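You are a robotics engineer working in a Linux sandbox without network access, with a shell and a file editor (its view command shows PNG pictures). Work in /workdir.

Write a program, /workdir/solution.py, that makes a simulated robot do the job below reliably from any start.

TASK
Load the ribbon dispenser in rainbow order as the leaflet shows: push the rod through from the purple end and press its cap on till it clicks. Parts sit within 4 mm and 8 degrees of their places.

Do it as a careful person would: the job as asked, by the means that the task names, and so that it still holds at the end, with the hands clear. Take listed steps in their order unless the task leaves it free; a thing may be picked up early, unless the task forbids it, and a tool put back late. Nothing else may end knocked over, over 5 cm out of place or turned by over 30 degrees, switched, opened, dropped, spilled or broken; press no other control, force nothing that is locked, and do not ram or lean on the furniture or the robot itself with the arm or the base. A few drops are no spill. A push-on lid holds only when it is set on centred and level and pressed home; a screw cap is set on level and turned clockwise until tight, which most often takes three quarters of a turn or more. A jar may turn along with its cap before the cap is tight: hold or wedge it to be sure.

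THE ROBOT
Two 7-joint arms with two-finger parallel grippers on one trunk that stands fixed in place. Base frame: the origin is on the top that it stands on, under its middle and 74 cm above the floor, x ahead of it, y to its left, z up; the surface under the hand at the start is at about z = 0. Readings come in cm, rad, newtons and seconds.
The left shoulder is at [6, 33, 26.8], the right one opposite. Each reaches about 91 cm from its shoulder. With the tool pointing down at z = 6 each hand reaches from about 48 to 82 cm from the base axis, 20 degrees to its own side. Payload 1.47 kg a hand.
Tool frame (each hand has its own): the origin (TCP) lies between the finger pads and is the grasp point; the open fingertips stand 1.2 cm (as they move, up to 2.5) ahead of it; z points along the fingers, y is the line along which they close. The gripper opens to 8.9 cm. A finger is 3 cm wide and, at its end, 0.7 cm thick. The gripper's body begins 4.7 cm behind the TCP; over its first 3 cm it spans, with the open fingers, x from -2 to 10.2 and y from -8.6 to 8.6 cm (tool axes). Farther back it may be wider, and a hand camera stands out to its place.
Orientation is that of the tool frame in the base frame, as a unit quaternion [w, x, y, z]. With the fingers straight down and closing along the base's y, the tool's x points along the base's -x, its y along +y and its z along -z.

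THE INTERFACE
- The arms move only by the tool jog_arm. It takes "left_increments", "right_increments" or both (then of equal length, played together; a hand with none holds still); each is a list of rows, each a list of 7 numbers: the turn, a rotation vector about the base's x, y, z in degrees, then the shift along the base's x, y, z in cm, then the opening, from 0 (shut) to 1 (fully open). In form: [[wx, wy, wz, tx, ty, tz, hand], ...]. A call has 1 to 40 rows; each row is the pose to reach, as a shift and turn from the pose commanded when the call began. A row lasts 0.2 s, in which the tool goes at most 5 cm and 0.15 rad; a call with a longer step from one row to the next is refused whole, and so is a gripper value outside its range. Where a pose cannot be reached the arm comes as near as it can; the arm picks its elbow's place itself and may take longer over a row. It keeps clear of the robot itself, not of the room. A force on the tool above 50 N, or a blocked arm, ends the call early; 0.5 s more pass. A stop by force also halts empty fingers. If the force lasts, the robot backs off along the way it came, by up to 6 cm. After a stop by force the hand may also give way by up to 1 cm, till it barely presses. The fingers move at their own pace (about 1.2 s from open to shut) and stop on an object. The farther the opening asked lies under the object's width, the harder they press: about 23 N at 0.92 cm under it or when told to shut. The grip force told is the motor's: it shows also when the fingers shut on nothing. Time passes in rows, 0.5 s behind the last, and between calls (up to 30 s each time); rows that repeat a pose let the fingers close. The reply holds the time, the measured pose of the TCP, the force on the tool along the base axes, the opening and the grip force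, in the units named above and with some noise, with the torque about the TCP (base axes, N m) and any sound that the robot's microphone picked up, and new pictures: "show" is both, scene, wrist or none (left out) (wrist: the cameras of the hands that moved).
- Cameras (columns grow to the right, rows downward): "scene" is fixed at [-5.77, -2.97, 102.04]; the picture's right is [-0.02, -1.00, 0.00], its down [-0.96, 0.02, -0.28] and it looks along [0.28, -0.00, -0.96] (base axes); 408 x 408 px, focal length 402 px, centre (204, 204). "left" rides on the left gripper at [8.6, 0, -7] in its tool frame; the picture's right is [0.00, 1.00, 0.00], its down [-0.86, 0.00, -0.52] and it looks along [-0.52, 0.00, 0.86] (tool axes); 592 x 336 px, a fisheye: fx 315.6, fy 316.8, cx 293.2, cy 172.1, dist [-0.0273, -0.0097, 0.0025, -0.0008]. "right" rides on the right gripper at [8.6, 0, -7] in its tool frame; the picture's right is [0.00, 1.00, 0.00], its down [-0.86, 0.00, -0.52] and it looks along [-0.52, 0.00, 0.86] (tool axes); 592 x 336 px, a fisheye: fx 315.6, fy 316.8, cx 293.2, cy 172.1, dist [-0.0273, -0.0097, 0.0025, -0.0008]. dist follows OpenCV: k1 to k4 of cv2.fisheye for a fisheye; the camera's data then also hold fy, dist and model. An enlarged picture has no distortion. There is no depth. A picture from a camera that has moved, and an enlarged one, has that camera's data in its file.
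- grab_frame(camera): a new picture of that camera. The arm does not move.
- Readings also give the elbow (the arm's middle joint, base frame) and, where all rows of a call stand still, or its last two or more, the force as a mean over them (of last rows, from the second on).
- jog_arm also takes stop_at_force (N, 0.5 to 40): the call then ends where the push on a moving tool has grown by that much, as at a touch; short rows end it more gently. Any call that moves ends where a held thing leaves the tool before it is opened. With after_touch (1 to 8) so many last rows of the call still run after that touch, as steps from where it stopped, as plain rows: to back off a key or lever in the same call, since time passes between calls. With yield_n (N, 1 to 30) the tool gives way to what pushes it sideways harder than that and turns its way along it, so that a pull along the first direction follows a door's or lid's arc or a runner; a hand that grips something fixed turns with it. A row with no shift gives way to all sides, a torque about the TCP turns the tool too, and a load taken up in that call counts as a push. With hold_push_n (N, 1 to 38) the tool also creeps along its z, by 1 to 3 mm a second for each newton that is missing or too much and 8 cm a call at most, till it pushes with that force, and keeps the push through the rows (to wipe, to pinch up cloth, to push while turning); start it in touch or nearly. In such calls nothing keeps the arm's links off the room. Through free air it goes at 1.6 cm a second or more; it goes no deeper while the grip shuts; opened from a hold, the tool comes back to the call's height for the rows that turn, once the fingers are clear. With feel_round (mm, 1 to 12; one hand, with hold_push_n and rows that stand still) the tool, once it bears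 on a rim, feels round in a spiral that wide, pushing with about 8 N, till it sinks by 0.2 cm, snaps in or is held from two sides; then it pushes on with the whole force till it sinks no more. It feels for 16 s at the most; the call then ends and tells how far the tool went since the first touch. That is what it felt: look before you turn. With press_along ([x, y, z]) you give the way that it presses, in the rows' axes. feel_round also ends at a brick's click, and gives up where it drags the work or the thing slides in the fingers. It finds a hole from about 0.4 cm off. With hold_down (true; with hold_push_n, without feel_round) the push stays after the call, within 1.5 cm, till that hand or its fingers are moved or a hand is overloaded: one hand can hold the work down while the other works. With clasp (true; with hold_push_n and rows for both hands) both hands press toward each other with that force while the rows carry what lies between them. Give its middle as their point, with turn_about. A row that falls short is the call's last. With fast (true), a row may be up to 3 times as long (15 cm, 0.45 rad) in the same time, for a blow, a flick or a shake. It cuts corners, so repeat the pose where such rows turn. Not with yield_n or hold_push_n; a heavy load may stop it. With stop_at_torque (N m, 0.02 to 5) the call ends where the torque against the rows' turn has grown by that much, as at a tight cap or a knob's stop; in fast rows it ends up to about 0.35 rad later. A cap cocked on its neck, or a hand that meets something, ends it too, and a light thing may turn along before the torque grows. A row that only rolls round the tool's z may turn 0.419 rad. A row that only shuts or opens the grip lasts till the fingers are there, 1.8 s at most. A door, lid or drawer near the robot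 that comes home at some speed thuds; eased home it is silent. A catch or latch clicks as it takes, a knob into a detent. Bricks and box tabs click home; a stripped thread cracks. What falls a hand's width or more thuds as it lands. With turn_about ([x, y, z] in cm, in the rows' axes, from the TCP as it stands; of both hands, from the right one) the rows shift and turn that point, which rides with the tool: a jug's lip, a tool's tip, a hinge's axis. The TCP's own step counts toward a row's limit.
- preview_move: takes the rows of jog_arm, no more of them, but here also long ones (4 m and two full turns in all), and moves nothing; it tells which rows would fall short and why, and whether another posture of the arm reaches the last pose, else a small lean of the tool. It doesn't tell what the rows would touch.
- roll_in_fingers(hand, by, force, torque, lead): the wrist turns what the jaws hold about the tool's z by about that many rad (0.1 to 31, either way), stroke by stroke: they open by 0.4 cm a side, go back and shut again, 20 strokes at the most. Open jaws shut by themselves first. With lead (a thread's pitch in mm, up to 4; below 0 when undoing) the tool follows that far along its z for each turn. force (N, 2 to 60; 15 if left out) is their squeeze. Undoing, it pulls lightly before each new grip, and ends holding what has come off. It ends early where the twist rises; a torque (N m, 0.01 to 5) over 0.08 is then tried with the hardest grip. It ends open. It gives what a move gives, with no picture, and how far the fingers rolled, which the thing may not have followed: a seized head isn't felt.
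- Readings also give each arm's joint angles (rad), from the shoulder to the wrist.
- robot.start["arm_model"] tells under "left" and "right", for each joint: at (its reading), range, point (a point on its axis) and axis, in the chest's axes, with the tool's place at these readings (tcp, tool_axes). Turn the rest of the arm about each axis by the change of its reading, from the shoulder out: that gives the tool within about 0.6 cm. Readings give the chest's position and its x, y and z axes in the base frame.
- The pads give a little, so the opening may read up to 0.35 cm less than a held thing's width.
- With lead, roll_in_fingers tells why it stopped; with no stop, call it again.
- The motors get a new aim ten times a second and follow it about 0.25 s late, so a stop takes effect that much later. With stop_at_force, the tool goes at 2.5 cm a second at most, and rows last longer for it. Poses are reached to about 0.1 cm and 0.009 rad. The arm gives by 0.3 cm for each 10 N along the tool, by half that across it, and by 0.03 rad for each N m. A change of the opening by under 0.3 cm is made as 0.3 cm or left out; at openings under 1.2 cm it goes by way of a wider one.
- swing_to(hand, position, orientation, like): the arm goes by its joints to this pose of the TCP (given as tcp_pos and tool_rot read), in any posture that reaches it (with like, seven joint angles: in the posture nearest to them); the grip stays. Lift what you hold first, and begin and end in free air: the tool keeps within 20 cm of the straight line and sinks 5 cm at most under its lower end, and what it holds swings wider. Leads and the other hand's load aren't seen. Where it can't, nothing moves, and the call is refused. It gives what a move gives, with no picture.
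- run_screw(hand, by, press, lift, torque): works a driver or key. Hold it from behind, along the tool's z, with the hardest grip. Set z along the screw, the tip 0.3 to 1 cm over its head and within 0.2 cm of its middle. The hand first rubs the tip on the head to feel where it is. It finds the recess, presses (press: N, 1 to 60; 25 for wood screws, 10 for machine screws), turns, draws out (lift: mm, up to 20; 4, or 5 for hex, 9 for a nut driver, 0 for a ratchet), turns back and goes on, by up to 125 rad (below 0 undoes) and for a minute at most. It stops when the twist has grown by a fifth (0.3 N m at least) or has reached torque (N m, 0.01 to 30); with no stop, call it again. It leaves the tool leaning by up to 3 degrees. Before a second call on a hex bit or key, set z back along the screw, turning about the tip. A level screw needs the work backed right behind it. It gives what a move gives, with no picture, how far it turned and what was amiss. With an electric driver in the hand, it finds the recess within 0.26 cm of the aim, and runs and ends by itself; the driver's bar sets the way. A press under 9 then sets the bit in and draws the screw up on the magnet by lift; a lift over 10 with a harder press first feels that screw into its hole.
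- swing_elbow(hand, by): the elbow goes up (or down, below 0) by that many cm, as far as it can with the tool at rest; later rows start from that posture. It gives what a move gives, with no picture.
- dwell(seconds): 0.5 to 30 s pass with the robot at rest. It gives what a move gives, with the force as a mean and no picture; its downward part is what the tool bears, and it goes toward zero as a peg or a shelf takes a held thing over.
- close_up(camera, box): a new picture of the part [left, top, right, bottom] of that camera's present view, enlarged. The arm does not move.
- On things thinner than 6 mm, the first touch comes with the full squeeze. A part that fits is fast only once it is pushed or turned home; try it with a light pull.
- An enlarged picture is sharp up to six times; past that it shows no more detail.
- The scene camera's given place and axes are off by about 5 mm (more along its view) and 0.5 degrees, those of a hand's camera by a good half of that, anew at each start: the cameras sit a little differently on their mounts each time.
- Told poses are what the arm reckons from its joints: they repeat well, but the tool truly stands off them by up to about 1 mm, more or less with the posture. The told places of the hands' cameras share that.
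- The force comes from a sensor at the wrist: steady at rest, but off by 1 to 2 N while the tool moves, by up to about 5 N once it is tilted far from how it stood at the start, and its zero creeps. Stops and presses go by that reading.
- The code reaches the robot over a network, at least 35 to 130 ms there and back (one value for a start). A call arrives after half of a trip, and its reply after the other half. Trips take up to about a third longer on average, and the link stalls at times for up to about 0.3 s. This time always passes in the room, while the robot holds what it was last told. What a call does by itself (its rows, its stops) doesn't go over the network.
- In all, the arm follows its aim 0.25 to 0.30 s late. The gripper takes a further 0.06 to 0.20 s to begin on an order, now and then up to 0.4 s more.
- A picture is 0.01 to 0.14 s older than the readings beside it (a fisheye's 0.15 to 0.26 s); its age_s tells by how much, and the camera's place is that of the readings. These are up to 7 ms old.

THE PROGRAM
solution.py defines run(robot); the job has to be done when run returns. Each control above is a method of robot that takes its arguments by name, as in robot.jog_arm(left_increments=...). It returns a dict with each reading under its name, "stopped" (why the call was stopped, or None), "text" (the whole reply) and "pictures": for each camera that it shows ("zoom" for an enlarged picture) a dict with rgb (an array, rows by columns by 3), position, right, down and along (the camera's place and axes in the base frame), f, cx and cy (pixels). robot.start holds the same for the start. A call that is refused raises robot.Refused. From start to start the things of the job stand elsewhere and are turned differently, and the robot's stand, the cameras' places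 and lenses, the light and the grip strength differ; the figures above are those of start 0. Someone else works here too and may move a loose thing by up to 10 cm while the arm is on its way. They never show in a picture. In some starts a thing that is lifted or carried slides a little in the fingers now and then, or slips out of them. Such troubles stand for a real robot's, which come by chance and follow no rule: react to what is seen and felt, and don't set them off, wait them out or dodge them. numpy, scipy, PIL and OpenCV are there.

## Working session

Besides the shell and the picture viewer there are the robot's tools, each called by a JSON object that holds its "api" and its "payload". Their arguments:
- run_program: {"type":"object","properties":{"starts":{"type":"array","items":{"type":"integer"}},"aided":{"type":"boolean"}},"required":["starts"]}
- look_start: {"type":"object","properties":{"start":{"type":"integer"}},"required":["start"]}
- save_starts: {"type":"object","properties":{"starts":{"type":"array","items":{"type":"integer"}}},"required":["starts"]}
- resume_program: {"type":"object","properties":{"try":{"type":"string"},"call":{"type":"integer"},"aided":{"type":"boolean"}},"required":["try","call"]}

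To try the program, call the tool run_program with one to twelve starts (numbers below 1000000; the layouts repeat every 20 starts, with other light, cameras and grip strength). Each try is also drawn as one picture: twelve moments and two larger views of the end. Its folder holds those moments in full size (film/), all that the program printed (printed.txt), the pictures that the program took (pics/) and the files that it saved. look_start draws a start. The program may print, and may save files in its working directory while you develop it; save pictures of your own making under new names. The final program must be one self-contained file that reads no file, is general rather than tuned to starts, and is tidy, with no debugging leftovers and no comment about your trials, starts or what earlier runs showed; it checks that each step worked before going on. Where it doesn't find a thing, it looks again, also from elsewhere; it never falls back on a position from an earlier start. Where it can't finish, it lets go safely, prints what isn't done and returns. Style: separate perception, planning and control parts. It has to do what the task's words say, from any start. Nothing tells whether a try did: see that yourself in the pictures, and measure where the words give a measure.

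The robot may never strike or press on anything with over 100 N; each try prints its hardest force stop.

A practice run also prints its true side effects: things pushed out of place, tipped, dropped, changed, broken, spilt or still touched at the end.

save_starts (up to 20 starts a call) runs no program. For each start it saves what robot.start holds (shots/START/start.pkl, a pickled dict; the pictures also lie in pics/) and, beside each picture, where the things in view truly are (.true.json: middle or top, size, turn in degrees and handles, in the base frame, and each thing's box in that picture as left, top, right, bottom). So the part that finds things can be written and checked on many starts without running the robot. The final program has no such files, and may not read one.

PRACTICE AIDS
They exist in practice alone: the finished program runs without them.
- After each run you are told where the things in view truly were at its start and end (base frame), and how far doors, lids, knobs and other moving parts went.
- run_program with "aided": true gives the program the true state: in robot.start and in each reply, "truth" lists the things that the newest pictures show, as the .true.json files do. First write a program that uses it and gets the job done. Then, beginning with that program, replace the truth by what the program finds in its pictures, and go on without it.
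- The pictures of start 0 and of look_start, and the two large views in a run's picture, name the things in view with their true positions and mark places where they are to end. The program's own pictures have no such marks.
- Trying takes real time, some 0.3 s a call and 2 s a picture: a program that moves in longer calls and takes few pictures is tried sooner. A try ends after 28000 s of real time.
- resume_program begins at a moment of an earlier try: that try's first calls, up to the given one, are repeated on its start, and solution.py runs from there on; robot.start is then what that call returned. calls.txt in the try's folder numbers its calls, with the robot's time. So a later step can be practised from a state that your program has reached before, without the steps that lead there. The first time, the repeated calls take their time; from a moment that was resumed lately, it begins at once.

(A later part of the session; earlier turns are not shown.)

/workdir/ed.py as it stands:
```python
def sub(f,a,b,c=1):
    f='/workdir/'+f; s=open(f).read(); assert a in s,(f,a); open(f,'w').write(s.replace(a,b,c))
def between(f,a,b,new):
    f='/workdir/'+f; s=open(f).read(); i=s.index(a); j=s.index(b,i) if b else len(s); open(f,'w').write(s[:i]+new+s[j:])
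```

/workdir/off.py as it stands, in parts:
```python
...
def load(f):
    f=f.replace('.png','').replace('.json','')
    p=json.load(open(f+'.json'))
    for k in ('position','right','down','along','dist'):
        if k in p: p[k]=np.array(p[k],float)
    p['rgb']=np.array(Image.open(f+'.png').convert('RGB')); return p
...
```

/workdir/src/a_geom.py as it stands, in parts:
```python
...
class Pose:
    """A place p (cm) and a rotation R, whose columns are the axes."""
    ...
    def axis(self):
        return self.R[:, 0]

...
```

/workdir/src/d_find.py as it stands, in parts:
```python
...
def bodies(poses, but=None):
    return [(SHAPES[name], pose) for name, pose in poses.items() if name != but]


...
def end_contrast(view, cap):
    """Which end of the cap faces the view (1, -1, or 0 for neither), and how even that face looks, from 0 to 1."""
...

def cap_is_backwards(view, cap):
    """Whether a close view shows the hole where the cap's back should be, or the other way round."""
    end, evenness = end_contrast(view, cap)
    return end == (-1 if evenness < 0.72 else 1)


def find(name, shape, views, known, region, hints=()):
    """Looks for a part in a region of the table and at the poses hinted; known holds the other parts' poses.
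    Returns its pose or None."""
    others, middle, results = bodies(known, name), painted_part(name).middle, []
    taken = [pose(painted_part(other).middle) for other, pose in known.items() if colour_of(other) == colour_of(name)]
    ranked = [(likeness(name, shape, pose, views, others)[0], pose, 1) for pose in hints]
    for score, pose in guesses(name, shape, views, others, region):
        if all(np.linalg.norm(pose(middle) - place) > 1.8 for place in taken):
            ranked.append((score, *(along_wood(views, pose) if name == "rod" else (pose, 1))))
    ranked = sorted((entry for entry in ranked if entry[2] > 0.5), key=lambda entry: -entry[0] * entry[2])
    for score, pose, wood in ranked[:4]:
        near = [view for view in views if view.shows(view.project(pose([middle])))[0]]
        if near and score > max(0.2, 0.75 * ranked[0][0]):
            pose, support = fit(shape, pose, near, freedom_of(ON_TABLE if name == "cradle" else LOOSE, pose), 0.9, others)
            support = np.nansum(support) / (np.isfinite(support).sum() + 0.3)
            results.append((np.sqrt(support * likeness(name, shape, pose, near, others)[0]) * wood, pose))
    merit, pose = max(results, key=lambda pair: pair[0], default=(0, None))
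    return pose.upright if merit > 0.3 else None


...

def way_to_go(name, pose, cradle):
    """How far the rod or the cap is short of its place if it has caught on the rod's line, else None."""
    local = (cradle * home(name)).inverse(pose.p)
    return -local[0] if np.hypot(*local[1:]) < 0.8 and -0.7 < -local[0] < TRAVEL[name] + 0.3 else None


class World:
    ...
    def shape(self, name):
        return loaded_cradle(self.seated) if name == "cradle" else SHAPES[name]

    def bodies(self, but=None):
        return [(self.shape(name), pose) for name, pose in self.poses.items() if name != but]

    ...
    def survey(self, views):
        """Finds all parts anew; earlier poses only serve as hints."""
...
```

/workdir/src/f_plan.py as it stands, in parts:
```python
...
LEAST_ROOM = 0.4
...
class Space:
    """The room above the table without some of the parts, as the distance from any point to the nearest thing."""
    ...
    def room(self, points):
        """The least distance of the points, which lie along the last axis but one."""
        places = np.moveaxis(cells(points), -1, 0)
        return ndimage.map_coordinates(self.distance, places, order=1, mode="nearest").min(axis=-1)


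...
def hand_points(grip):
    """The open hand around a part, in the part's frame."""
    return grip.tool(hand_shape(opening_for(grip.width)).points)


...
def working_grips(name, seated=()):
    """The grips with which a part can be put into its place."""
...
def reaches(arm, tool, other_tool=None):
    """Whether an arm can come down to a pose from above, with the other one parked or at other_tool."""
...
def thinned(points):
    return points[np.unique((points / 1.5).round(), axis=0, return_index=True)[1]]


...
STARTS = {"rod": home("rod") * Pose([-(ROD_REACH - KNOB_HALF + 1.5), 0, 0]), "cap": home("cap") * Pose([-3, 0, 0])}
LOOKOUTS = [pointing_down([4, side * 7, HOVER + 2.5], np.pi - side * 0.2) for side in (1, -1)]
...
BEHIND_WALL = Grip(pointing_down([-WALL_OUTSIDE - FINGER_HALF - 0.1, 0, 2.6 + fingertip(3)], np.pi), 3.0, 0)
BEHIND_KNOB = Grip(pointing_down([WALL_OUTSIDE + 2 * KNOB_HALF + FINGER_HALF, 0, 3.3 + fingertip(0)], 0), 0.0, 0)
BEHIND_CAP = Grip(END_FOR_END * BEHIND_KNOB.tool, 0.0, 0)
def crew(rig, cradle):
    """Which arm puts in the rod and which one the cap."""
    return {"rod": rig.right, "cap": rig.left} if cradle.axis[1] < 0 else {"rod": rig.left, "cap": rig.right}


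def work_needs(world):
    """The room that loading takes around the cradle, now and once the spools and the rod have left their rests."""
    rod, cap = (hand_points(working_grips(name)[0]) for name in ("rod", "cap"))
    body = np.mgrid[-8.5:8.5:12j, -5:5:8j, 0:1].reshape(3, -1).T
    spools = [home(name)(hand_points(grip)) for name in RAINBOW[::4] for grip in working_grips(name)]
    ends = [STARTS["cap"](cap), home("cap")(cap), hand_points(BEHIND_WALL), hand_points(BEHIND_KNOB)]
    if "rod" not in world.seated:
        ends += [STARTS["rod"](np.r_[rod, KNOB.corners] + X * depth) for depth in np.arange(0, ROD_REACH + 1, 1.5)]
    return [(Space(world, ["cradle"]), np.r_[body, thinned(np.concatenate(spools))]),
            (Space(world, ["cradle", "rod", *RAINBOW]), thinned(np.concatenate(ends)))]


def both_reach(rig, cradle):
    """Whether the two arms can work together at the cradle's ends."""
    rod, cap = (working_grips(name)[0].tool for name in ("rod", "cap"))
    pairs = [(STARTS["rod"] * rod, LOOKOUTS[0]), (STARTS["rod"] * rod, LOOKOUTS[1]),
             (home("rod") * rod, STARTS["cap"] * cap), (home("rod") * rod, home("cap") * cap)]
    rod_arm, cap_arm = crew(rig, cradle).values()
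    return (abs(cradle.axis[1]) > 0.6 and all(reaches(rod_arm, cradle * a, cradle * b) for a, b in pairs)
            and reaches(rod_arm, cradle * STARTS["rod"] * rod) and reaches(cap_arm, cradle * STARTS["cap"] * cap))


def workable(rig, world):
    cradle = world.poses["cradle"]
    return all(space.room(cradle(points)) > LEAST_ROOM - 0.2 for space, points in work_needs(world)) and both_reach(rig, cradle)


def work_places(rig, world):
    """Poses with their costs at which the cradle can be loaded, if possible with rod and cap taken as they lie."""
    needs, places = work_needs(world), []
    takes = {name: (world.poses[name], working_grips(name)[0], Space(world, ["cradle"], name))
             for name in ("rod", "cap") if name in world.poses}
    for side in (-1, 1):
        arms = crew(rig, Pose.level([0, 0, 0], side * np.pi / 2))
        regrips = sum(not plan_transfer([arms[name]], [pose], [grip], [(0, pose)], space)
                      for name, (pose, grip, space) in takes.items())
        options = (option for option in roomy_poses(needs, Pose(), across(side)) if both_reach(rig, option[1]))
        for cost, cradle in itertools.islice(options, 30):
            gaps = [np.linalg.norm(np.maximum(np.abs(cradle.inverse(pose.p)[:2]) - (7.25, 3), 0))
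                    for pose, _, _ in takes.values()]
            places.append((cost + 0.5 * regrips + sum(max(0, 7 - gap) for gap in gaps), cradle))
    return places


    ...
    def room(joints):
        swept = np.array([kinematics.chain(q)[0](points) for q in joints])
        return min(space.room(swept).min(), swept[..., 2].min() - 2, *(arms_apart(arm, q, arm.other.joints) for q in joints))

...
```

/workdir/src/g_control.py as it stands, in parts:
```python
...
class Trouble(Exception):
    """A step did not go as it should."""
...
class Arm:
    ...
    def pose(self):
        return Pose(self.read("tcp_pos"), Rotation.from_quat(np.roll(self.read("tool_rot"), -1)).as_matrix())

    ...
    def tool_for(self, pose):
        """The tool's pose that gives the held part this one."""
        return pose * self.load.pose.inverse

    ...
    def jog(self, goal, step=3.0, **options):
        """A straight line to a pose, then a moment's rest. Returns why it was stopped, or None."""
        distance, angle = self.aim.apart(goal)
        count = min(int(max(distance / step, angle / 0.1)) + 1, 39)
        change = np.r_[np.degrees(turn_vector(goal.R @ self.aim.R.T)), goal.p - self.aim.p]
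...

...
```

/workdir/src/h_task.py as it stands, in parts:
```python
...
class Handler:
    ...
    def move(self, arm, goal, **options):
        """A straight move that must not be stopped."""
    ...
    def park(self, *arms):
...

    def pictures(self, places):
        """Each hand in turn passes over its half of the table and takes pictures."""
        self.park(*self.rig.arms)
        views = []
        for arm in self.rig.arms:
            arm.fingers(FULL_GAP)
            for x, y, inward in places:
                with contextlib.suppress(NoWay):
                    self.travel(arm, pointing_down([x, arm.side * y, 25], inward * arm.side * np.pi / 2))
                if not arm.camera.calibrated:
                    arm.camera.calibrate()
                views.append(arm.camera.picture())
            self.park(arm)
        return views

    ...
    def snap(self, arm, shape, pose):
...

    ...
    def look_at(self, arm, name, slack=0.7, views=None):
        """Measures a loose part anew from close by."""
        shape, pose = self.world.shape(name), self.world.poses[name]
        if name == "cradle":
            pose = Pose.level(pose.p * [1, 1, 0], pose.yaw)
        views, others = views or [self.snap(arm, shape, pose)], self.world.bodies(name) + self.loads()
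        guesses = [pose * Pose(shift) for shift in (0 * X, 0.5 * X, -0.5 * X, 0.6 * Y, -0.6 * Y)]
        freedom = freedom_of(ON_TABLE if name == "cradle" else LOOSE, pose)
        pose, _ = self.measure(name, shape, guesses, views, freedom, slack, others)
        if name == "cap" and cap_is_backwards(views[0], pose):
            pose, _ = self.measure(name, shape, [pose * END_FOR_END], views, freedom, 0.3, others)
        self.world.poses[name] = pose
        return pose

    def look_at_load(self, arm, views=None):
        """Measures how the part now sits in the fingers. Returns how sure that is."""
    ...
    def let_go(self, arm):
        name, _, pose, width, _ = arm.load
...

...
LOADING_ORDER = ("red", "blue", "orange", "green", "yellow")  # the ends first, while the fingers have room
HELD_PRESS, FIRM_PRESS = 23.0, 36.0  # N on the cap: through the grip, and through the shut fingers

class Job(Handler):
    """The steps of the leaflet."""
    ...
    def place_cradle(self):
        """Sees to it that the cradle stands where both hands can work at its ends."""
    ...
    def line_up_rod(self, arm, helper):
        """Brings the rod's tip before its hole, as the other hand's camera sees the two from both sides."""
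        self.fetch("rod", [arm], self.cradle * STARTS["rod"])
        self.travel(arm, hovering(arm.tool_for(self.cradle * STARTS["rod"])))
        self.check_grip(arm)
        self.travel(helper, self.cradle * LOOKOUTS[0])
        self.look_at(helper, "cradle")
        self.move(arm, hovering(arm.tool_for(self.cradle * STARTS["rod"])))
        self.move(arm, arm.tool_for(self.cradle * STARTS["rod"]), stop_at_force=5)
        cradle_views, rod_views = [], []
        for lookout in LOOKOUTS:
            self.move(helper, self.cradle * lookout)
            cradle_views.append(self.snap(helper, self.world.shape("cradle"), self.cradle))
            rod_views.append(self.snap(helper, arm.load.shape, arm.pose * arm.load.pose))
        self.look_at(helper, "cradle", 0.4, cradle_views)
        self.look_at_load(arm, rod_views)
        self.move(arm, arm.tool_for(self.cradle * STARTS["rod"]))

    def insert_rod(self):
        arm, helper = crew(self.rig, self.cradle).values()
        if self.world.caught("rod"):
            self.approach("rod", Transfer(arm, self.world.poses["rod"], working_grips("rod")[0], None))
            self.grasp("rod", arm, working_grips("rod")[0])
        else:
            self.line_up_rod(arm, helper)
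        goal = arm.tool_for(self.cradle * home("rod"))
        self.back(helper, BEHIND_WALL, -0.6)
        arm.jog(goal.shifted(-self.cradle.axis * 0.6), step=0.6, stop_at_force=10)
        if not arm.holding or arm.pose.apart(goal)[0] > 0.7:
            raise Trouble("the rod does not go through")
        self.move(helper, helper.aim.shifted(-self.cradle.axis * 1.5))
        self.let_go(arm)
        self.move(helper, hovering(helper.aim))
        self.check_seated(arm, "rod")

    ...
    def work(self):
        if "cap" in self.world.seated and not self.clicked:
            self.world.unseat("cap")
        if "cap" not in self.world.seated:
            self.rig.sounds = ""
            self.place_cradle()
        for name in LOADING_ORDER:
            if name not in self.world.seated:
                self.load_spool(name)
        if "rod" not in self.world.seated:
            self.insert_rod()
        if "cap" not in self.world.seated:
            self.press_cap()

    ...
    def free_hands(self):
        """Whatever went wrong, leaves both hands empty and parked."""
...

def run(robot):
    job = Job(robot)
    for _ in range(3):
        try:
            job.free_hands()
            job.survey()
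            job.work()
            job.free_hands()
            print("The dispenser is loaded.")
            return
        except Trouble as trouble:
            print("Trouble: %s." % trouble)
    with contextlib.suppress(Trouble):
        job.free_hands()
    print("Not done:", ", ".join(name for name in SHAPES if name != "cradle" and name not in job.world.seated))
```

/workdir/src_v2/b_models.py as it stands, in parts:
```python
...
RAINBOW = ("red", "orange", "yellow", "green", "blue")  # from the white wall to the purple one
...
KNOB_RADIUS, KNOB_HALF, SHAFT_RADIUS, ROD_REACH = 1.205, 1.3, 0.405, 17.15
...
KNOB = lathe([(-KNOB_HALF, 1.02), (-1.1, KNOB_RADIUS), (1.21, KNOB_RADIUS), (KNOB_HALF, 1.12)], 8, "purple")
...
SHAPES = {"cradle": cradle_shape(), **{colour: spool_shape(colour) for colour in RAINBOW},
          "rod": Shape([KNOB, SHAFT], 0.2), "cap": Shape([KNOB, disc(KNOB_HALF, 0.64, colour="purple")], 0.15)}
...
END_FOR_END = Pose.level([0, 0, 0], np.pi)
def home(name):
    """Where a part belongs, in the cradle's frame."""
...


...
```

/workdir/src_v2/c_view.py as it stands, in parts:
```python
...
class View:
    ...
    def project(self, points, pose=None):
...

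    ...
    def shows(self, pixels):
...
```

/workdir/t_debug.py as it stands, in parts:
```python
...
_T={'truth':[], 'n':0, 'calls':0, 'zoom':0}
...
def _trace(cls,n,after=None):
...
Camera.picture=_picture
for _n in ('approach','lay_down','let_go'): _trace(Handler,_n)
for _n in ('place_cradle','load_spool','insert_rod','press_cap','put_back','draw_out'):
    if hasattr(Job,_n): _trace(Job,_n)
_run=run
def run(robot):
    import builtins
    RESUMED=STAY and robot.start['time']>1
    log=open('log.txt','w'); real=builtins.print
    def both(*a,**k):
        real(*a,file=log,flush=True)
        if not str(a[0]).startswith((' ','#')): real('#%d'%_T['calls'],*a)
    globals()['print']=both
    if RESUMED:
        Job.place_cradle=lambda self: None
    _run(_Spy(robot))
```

```bash
cd /workdir && cat > /tmp/e2.py <<'EOF'
import sys; sys.path.insert(0,'/workdir')
from ed import *
between('src/d_find.py','def cap_is_backwards(','def find(','''def cap_is_backwards(views, cap):
    """Whether the views show the hole where the cap's back should be, and the other way round."""
    faces = [end_contrast(view, cap) for view in views if view.shows(view.project([cap.p]))[0] > 0.5]
    return sum(end * (evenness - 0.72) for end, evenness in faces) > 0


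''')
sub('src/d_find.py','''    return pose.upright if merit > 0.3 else None
''','''    if merit <= 0.3:
        return None
    return (pose * END_FOR_END if name == "cap" and cap_is_backwards(views, pose) else pose).upright
''')
sub('src/h_task.py','cap_is_backwards(views[0], pose)','cap_is_backwards(views, pose)')
sub('src/d_find.py','''def way_to_go(''','''def in_rainbow_order(views, cradle):
    """Whether the views show each spool's colour in its slot."""
    poses = {"cradle": cradle, **{name: cradle * home(name) for name in RAINBOW}}
    return all(likeness(name, SHAPES[name], poses[name], views, bodies(poses, name))[0] > 0.3 for name in RAINBOW)


def way_to_go(''')
between('src/f_plan.py','def work_needs(','def work_places(','''def work_needs(world):
    """The room that loading takes around the cradle, now and once the spools and the rod have left their rests."""
    rod, cap = (hand_points(working_grips(name)[0]) for name in ("rod", "cap"))
    middle = [np.mgrid[-8.5:8.5:12j, -5:5:8j, 0:1].reshape(3, -1).T]
    ends = [STARTS["cap"](cap), home("cap")(cap), hand_points(BEHIND_WALL), hand_points(BEHIND_KNOB)]
    if not set(RAINBOW) <= set(world.seated):
        middle += [thinned(home(name)(hand_points(grip))) for name in RAINBOW[::4] for grip in working_grips(name)]
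    if "rod" not in world.seated:
        ends += [STARTS["rod"](np.r_[rod, KNOB.corners] + X * depth) for depth in np.arange(0, ROD_REACH + 1, 1.5)]
    return [(Space(world, ["cradle"]), np.concatenate(middle)),
            (Space(world, ["cradle", "rod", *RAINBOW]), thinned(np.concatenate(ends)))]


def both_reach(rig, world, cradle):
    """Whether the two arms can work together at the cradle's ends."""
    rod, cap = (working_grips(name)[0].tool for name in ("rod", "cap"))
    rod_arm, cap_arm = crew(rig, cradle).values()
    needs = [(cap_arm, STARTS["cap"] * cap), (rod_arm, home("rod") * rod, STARTS["cap"] * cap),
             (rod_arm, home("rod") * rod, home("cap") * cap), (rod_arm, BEHIND_KNOB.tool, BEHIND_CAP.tool)]
    if "rod" not in world.seated:
        needs = [(rod_arm, STARTS["rod"] * rod, *other) for other in (LOOKOUTS[:1], LOOKOUTS[1:], ())] + needs
    return abs(cradle.axis[1]) > 0.6 and all(reaches(arm, *(cradle * tool for tool in tools)) for arm, *tools in needs)


def workable(rig, world):
    cradle = world.poses["cradle"]
    return (all(space.room(cradle(points)) > LEAST_ROOM - 0.2 for space, points in work_needs(world))
            and both_reach(rig, world, cradle))


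''')
sub('src/f_plan.py','if both_reach(rig, option[1])','if both_reach(rig, world, option[1])')
between('src/h_task.py','        cradle_views, rod_views = [], []','    def insert_rod','''        for lookouts in (LOOKOUTS, LOOKOUTS[::-1], LOOKOUTS):
            cradle_views, rod_views = [], []
            for lookout in lookouts:
                self.move(helper, self.cradle * lookout)
                cradle_views.append(self.snap(helper, self.world.shape("cradle"), self.cradle))
                rod_views.append(self.snap(helper, arm.load.shape, arm.pose * arm.load.pose))
            if not in_rainbow_order(cradle_views, self.look_at(helper, "cradle", 0.4, cradle_views)):
                raise Trouble("the spools are not in their order")
            support = self.look_at_load(arm, rod_views)
            self.move(arm, arm.tool_for(self.cradle * STARTS["rod"]))
            if support > 0.6:
                break

''')
sub('src/h_task.py','''            self.rig.sounds = ""
            self.place_cradle()
''','''            self.place_cradle()
''')
between('src/h_task.py','def run(robot):',None,'''    def give_up(self):
        """Empties the hands, if need be straight down onto what lies below, and tells what is not done."""
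        with contextlib.suppress(Trouble):
            self.free_hands()
        for arm in self.rig.arms:
            with contextlib.suppress(Trouble):
                if arm.holding:
                    arm.jog(Pose(arm.aim.p * [1, 1, 0], arm.aim.R), stop_at_force=3)
                    self.let_go(arm)
        undone = [name for name in (*RAINBOW, "rod", "cap") if name not in self.world.seated]
        print("Not done: putting in", ", ".join(undone or ["(all is in, but the hands may not be clear)"]))


def run(robot):
    job = Job(robot)
    for _ in range(ROUNDS):
        try:
            job.free_hands()
            job.survey()
            job.work()
            job.free_hands()
            print("The dispenser is loaded.")
            return
        except Trouble as trouble:
            print("Trouble: %s." % trouble)
            if isinstance(trouble, NoWay):
                job.work_place = None
    job.give_up()
''')
sub('src/h_task.py','''        self.park(*self.rig.arms)


    def give_up''','''        self.park(*self.rig.arms)

    def give_up''')
sub('src/h_task.py','''HELD_PRESS, FIRM''','''ROUNDS = 5  # after a trouble, the table is surveyed anew and the job taken up where it stands
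HELD_PRESS, FIRM''')
sub('t_debug.py',"for _n in ('approach','lay_down','let_go'): _trace(Handler,_n)","""for _n in ('approach','lay_down','let_go'): _trace(Handler,_n)
def _likeness(name,shape,pose,views,*a,_l=likeness):
    r=_l(name,shape,pose,views,*a)
    if _T.get('order'): print('  like',name,r)
    return r
likeness=_likeness
def _order(views,cradle,_o=in_rainbow_order):
    _T['order']=True
    try: return _o(views,cradle)
    finally: _T['order']=False
in_rainbow_order=_order
def _open(tool,_o=more_in_the_open):
    print('#%d OPEN'%_T['calls'],tool); return _o(tool)
more_in_the_open=_open""")
EOF
python3 /tmp/e2.py && ./mk.sh t_debug.py && time bash pall.sh
```

```text
0 23 cradle r(-4.0,w6.0,c1.0) n60 17s | 42,12,90 room 4.8 4.4 | rrrrr | rod ok | cap ok
1 33 cradle r(0.0,w6.0,c0.0) n59 22s | 34,-18,-105 room 4.8 2.5 | lllll | rod reloc 60 r(6.7,w0.8,c0.5) | cap reloc 60 r(0.0,w2.6,c0.0)
2 31 cradle l(0.0,w6.0,c0.0) n60 19s | 30,6,-90 room 5.6 4.9 | lllll | rod reloc 60 r(0.0,w2.4,c0.0) | cap ok
3 34 cradle r(0.0,w6.0,c0.0) n54 26s | 38,-20,-105 room 4.2 3.2 | llllr | rod ok | cap ok
4 23 cradle r(0.0,w6.0,c0.0) n11 18s | 48,-24,90 room 2.2 1.3 | rrrrr | rod ok | cap ok
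5 29 cradle l(0.0,w6.0,c0.0) n60 22s | 34,-14,90 room 4.2 3.5 | llllr | rod reloc 60 l(11.7,w0.8,c1.8) | cap ok
6 ['cradle NONE n47 23s']
7 29 cradle r(0.0,w6.0,c0.0) n48 25s | 30,-22,90 room 6.2 1.8 | lllll | rod ok | cap ok
8 6 stay | rlllr | rod ok | cap ok
9 25 cradle r(0.0,w6.0,c0.0) n38 18s | 30,-12,75 room 6.1 2.5 | lllll | rod ok | cap reloc 60 l(0.0,w2.6,c0.9)
10 29 cradle l(0.0,w6.0,c0.0) n26 21s | 34,18,-135 room 4.3 2.1 | rrlrr | rod ok | cap reloc 60 r(0.0,w2.6,c0.0)
11 30 cradle r(0.0,w6.0,c0.0) n48 25s | 28,-18,90 room 4.2 4.0 | rlllr | rod ok | cap ok
12 25 cradle l(-4.0,w6.0,c1.0) n36 18s | 42,28,-90 room 2.2 2.4 | lrlll | rod ok | cap reloc 60 r(0.7,w2.4,c0.5)
13 30 cradle r(0.0,w6.0,c0.0) n9 23s | 32,-20,135 room 3.7 1.2 | llllr | rod ok | cap ok
14 37 cradle r(0.0,w6.0,c0.0) n54 33s | 30,-24,90 room 3.7 3.4 | rrllr | rod ok | cap ok
15 25 cradle r(0.0,w6.0,c0.0) n22 21s | 36,-20,135 room 3.2 3.1 | llllr | rod ok | cap ok
16 31 cradle r(0.0,w6.0,c0.0) n27 21s | 28,30,-90 room 3.0 3.1 | llllr | rod ok | cap reloc 60 r(0.0,w2.4,c0.0)
17 26 cradle l(0.0,w6.0,c0.0) n60 21s | 32,-12,90 room 3.8 3.4 | llllr | rod ok | cap ok
18 31 cradle l(0.5,w6.0,c0.5) n34 23s | 28,30,-90 room 2.6 3.4 | lrrrr | rod reloc 60 r(9.0,w0.8,c1.0) | cap reloc 60 l(0.0,w2.6,c0.0)
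19 28 cradle l(0.5,w6.0,c0.5) n46 23s | 34,22,105 room 4.5 0.9 | rrlrr | rod ok | cap ok
real	4m52.775s
user	8m43.771s
sys	0m19.400s
```

{"api": "run_program", "payload": {"starts": [1,5,6,7,8,9], "aided": true}}

```text
start 1: the program ran to its end; ended at 781 s after 424 calls; force stops 3, the hardest at 50 N; side effects: none; picture: runs/025_start1/film.png
truly, at the start (base frame, cm): dispenser cradle middle [34.5, -12.4, 2.9], turned -1.0 degrees; red ribbon spool middle [27.8, 12.2, 4.2], turned 1.0 degrees; orange ribbon spool middle [27.6, 27.8, 4.2], turned 1.0 degrees; yellow ribbon spool middle [27.8, 7.0, 4.2], turned 1.0 degrees; green ribbon spool middle [27.7, 22.6, 4.2], turned 1.0 degrees; blue ribbon spool middle [27.7, 17.4, 4.2], turned 1.0 degrees; wooden rod middle [13.3, 4.7, 2.0], turned 66.0 degrees; purple end cap middle [20.9, 17.4, 1.2], turned 97.0 degrees; leaflet middle [48.4, 20.4, 13.3], turned -99.0 degrees; spool rest middle [27.7, 17.4, 1.8], turned -89.0 degrees; letter a block middle [38.5, -33.8, 1.4], turned -87.0 degrees; thumb nut middle [24.0, -33.5, 0.6], turned 0.0 degrees; letter o block middle [38.9, -39.0, 1.4], turned -94.0 degrees; rod rest middle [13.2, 4.4, 1.1], turned -114.0 degrees; letter k block middle [38.5, -44.2, 1.4], turned -90.0 degrees
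truly, at the end (base frame, cm): dispenser cradle middle [53.9, -14.1, 2.9], turned 60.0 degrees; red ribbon spool middle [51.3, -18.6, 4.2], turned -30.0 degrees; orange ribbon spool middle [52.6, -16.4, 4.2], turned -30.0 degrees; yellow ribbon spool middle [53.9, -14.1, 4.2], turned 146.0 degrees; green ribbon spool middle [55.3, -11.8, 4.2], turned -31.0 degrees; blue ribbon spool middle [56.6, -9.6, 4.2], turned -30.0 degrees; wooden rod middle [32.3, -10.1, 0.9], turned -90.0 degrees; purple end cap middle [20.9, 17.4, 1.2], turned 97.0 degrees; leaflet middle [42.2, 41.0, 13.3], turned -94.0 degrees; leaflet middle [55.9, -52.0, 13.3], turned -90.0 degrees; letter o block middle [38.9, -39.0, 1.4], turned -94.0 degrees; letter a block middle [38.5, -33.8, 1.4], turned -87.0 degrees; letter k block middle [38.5, -44.2, 1.4], turned -90.0 degrees; stamp mount middle [28.5, -52.0, 2.0], turned -90.0 degrees; thumb nut middle [24.0, -33.5, 0.6], turned 0.0 degrees; spool rest middle [27.6, 17.4, 1.8], turned -89.0 degrees
#149 Trouble: the green has slid in the fingers.
#251 Trouble: the rod is not as expected.
#320 Trouble: the left hand was stopped (left hand): the force on the tool passed its limit at 50 N (the readings are from after the stop); the commanded pose is now the measured one.
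#367 Trouble: the left hand was stopped (left hand): the force on the tool passed its limit at 50 N (the readings are from after the stop); the commanded pose is now the measured one.
#414 Trouble: the left hand was stopped (left hand): the force on the tool passed its limit at 50 N (the readings are from after the stop); the commanded pose is now the measured one.
#424 Not done: putting in rod, cap

start 5: the program ran to its end; ended at 544 s after 329 calls; force stops 0; side effects: none; picture: runs/025_start5/film.png
truly, at the start (base frame, cm): dispenser cradle middle [34.5, 8.9, 2.9], turned 83.0 degrees; red ribbon spool middle [46.7, 1.4, 4.2], turned 3.0 degrees; orange ribbon spool middle [45.9, 17.0, 4.2], turned 3.0 degrees; yellow ribbon spool middle [47.0, -3.8, 4.2], turned 3.0 degrees; green ribbon spool middle [46.2, 11.8, 4.2], turned 3.0 degrees; blue ribbon spool middle [46.5, 6.6, 4.2], turned 3.0 degrees; wooden rod middle [16.6, 6.8, 2.0], turned 50.0 degrees; purple end cap middle [26.8, 6.8, 1.2], turned 85.0 degrees; leaflet middle [62.9, 2.1, 13.3], turned -91.0 degrees; spool rest middle [46.5, 6.6, 1.8], turned -87.0 degrees; rod rest middle [16.4, 6.5, 1.1], turned -130.0 degrees; letter a block middle [43.5, -38.8, 1.4], turned -87.0 degrees; thumb nut middle [29.0, -38.5, 0.6], turned 0.0 degrees
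truly, at the end (base frame, cm): dispenser cradle middle [33.8, -10.8, 2.9], turned 90.0 degrees; red ribbon spool middle [33.9, -16.0, 4.2], turned 0.0 degrees; orange ribbon spool middle [33.8, -13.4, 4.2], turned 0.0 degrees; yellow ribbon spool middle [33.8, -10.7, 4.2], turned 0.0 degrees; green ribbon spool middle [33.8, -8.2, 4.2], turned 0.0 degrees; blue ribbon spool middle [33.8, -5.6, 4.2], turned -1.0 degrees; wooden rod middle [33.8, -10.0, 4.1], turned 6.0 degrees; purple end cap middle [33.9, -19.3, 4.1], turned 1.0 degrees; letter a block middle [43.5, -38.8, 1.4], turned -87.0 degrees; letter o block middle [43.9, -44.0, 1.4], turned -94.0 degrees; letter k block middle [43.5, -49.2, 1.4], turned -90.0 degrees; leaflet middle [60.9, -57.0, 13.3], turned -90.0 degrees; thumb nut middle [29.0, -38.5, 0.6], turned 0.0 degrees; stamp mount middle [33.5, -57.0, 2.0], turned -90.0 degrees; spool rest middle [46.5, 6.6, 1.8], turned -87.0 degrees; metal frame middle [23.7, -57.0, 1.4], turned -90.0 degrees
#256 Trouble: the cap is not as expected.
#329 The dispenser is loaded.

start 6: the program ran to its end; ended at 284 s after 128 calls; force stops 0; side effects: none; picture: runs/025_start6/film.png
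truly, at the start (base frame, cm): dispenser cradle middle [29.6, 2.1, 2.9], turned 88.0 degrees; red ribbon spool middle [39.2, 4.2, 4.2], turned -4.0 degrees; orange ribbon spool middle [40.2, 19.7, 4.2], turned -4.0 degrees; yellow ribbon spool middle [38.8, -1.0, 4.2], turned -4.0 degrees; green ribbon spool middle [39.9, 14.5, 4.2], turned -4.0 degrees; blue ribbon spool middle [39.5, 9.3, 4.2], turned -4.0 degrees; wooden rod middle [17.0, 4.7, 2.0], turned 57.0 degrees; purple end cap middle [19.0, 20.1, 1.2], turned 102.0 degrees; leaflet middle [57.3, 7.9, 13.3], turned -93.0 degrees; spool rest middle [39.5, 9.3, 1.8], turned -94.0 degrees; rod rest middle [16.8, 4.4, 1.1], turned -123.0 degrees
truly, at the end (base frame, cm): dispenser cradle middle [29.6, 2.1, 2.9], turned 88.0 degrees; red ribbon spool middle [39.2, 4.2, 4.2], turned -4.0 degrees; orange ribbon spool middle [40.2, 19.7, 4.2], turned -4.0 degrees; yellow ribbon spool middle [38.8, -1.0, 4.2], turned -4.0 degrees; green ribbon spool middle [39.9, 14.5, 4.2], turned -4.0 degrees; blue ribbon spool middle [39.5, 9.3, 4.2], turned -4.0 degrees; wooden rod middle [17.0, 4.7, 2.0], turned 57.0 degrees; purple end cap middle [19.0, 20.1, 1.2], turned 102.0 degrees; letter a block middle [38.5, -38.8, 1.4], turned -87.0 degrees; letter o block middle [38.9, -44.0, 1.4], turned -94.0 degrees; leaflet middle [55.9, -57.0, 13.3], turned -90.0 degrees; letter k block middle [38.5, -49.2, 1.4], turned -90.0 degrees; thumb nut middle [24.0, -38.5, 0.6], turned 0.0 degrees; leaflet middle [57.3, 7.9, 13.3], turned -93.0 degrees; stamp mount middle [28.5, -57.0, 2.0], turned -90.0 degrees; spool rest middle [39.5, 9.3, 1.8], turned -94.0 degrees
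#32 Trouble: the cradle cannot be brought to a place with room around it.
#56 Trouble: the cradle cannot be brought to a place with room around it.
#80 Trouble: the cradle cannot be brought to a place with room around it.
#104 Trouble: the cradle cannot be brought to a place with room around it.
#128 Trouble: the cradle cannot be brought to a place with room around it.
#128 Not done: putting in red, orange, yellow, green, blue, rod, cap

start 7: the program ran to its end; ended at 452 s after 274 calls; force stops 0; side effects: none; picture: runs/025_start7/film.png
truly, at the start (base frame, cm): dispenser cradle middle [38.0, -17.8, 2.9], turned -15.0 degrees; red ribbon spool middle [40.0, 8.0, 4.2], turned -15.0 degrees; orange ribbon spool middle [44.0, 23.1, 4.2], turned -15.0 degrees; yellow ribbon spool middle [38.6, 3.0, 4.2], turned -15.0 degrees; green ribbon spool middle [42.7, 18.1, 4.2], turned -15.0 degrees; blue ribbon spool middle [41.3, 13.0, 4.2], turned -15.0 degrees; wooden rod middle [24.7, 3.1, 2.0], turned 56.0 degrees; purple end cap middle [31.2, 15.5, 1.2], turned 83.0 degrees; spool rest middle [41.3, 13.0, 1.8], turned -105.0 degrees; letter a block middle [43.5, -38.8, 1.4], turned -87.0 degrees; thumb nut middle [29.0, -38.5, 0.6], turned 0.0 degrees; letter o block middle [43.9, -44.0, 1.4], turned -94.0 degrees; leaflet middle [62.4, 2.2, 13.3], turned -89.0 degrees; rod rest middle [24.5, 2.8, 1.1], turned -124.0 degrees; letter k block middle [43.5, -49.2, 1.4], turned -90.0 degrees
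truly, at the end (base frame, cm): dispenser cradle middle [30.1, -18.5, 2.9], turned 90.0 degrees; red ribbon spool middle [30.1, -23.7, 4.2], turned 0.0 degrees; orange ribbon spool middle [30.1, -21.1, 4.2], turned 179.0 degrees; yellow ribbon spool middle [30.1, -18.4, 4.2], turned 9.0 degrees; green ribbon spool middle [30.1, -15.9, 4.2], turned 179.0 degrees; blue ribbon spool middle [30.1, -13.4, 4.2], turned 169.0 degrees; wooden rod middle [30.1, -17.7, 4.1], turned 0.0 degrees; purple end cap middle [30.0, -27.0, 4.1], turned -1.0 degrees; letter a block middle [43.5, -38.8, 1.4], turned -87.0 degrees; letter o block middle [43.9, -44.0, 1.4], turned -94.0 degrees; letter k block middle [43.5, -49.2, 1.4], turned -90.0 degrees; leaflet middle [60.9, -57.0, 13.3], turned -90.0 degrees; thumb nut middle [29.0, -38.5, 0.6], turned 0.0 degrees; spool rest middle [41.3, 13.0, 1.8], turned -105.0 degrees; stamp mount middle [33.5, -57.0, 2.0], turned -90.0 degrees; metal frame middle [23.7, -57.0, 1.4], turned -90.0 degrees
#274 The dispenser is loaded.

start 8: the program ran to its end; ended at 395 s after 256 calls; force stops 0; side effects: none; picture: runs/025_start8/film.png
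truly, at the start (base frame, cm): dispenser cradle middle [33.3, 7.2, 2.9], turned -90.0 degrees; red ribbon spool middle [45.0, -5.9, 4.2], turned 2.0 degrees; orange ribbon spool middle [44.4, 9.7, 4.2], turned 2.0 degrees; yellow ribbon spool middle [45.2, -11.1, 4.2], turned 2.0 degrees; green ribbon spool middle [44.6, 4.5, 4.2], turned 2.0 degrees; blue ribbon spool middle [44.8, -0.7, 4.2], turned 2.0 degrees; wooden rod middle [32.6, -13.2, 2.0], turned 86.0 degrees; purple end cap middle [30.2, 24.2, 1.2], turned 101.0 degrees; rod rest middle [32.5, -13.6, 1.1], turned -94.0 degrees; spool rest middle [44.8, -0.7, 1.8], turned -88.0 degrees; leaflet middle [60.8, 3.4, 13.3], turned -89.0 degrees; letter a block middle [43.5, -38.8, 1.4], turned -87.0 degrees; thumb nut middle [29.0, -38.5, 0.6], turned 0.0 degrees; letter o block middle [43.9, -44.0, 1.4], turned -94.0 degrees
truly, at the end (base frame, cm): dispenser cradle middle [33.2, 7.5, 2.9], turned -90.0 degrees; red ribbon spool middle [33.2, 12.8, 4.2], turned 1.0 degrees; orange ribbon spool middle [33.2, 10.1, 4.2], turned 0.0 degrees; yellow ribbon spool middle [33.2, 7.5, 4.2], turned -180.0 degrees; green ribbon spool middle [33.3, 4.9, 4.2], turned 3.0 degrees; blue ribbon spool middle [33.3, 2.3, 4.2], turned -180.0 degrees; wooden rod middle [33.2, 6.8, 4.1], turned 0.0 degrees; purple end cap middle [33.1, 16.1, 4.1], turned 1.0 degrees; letter a block middle [43.5, -38.8, 1.4], turned -87.0 degrees; letter o block middle [43.9, -44.0, 1.4], turned -94.0 degrees; letter k block middle [43.5, -49.2, 1.4], turned -90.0 degrees; leaflet middle [60.9, -57.0, 13.3], turned -90.0 degrees; thumb nut middle [29.0, -38.5, 0.6], turned 0.0 degrees; stamp mount middle [33.5, -57.0, 2.0], turned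 -90.0 degrees; metal frame middle [23.7, -57.0, 1.4], turned -90.0 degrees; rod rest middle [32.5, -13.6, 1.1], turned -94.0 degrees
#256 The dispenser is loaded.

start 9: the program ran to its end; ended at 571 s after 336 calls; force stops 0; side effects: none; picture: runs/025_start9/film.png
truly, at the start (base frame, cm): dispenser cradle middle [26.2, -17.7, 2.9], turned 122.0 degrees; red ribbon spool middle [26.9, 15.2, 4.2], turned -4.0 degrees; orange ribbon spool middle [28.0, 30.8, 4.2], turned -4.0 degrees; yellow ribbon spool middle [26.5, 10.0, 4.2], turned -4.0 degrees; green ribbon spool middle [27.6, 25.6, 4.2], turned -4.0 degrees; blue ribbon spool middle [27.2, 20.4, 4.2], turned -4.0 degrees; wooden rod middle [16.4, 5.0, 2.0], turned 84.0 degrees; purple end cap middle [13.8, 24.8, 1.2], turned 73.0 degrees; leaflet middle [51.2, 11.8, 13.3], turned -85.0 degrees; spool rest middle [27.2, 20.4, 1.8], turned -94.0 degrees; letter a block middle [33.5, -33.8, 1.4], turned -87.0 degrees; letter o block middle [33.9, -39.0, 1.4], turned -94.0 degrees; rod rest middle [16.4, 4.7, 1.1], turned -96.0 degrees; thumb nut middle [19.0, -33.5, 0.6], turned 0.0 degrees; letter k block middle [33.5, -44.2, 1.4], turned -90.0 degrees
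truly, at the end (base frame, cm): dispenser cradle middle [29.9, -12.1, 2.9], turned 75.0 degrees; red ribbon spool middle [28.6, -17.1, 4.2], turned -15.0 degrees; orange ribbon spool middle [29.2, -14.7, 4.2], turned -15.0 degrees; yellow ribbon spool middle [29.9, -12.2, 4.2], turned 165.0 degrees; green ribbon spool middle [30.6, -9.7, 4.2], turned -19.0 degrees; blue ribbon spool middle [31.3, -7.1, 4.2], turned -16.0 degrees; wooden rod middle [30.1, -11.4, 4.1], turned -15.0 degrees; purple end cap middle [27.7, -20.4, 4.1], turned -15.0 degrees; leaflet middle [50.9, -52.0, 13.3], turned -90.0 degrees; letter o block middle [33.9, -39.0, 1.4], turned -94.0 degrees; letter a block middle [33.5, -33.8, 1.4], turned -87.0 degrees; letter k block middle [33.5, -44.2, 1.4], turned -90.0 degrees; leaflet middle [51.2, 11.8, 13.3], turned -85.0 degrees; spool rest middle [27.2, 20.4, 1.8], turned -94.0 degrees; stamp mount middle [23.5, -52.0, 2.0], turned -90.0 degrees; thumb nut middle [19.0, -33.5, 0.6], turned 0.0 degrees
#43 Trouble: the right hand was stopped in row 4 (right hand): the held thing left the tool; the commanded pose is now the measured one.
#336 The dispenser is loaded.
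```

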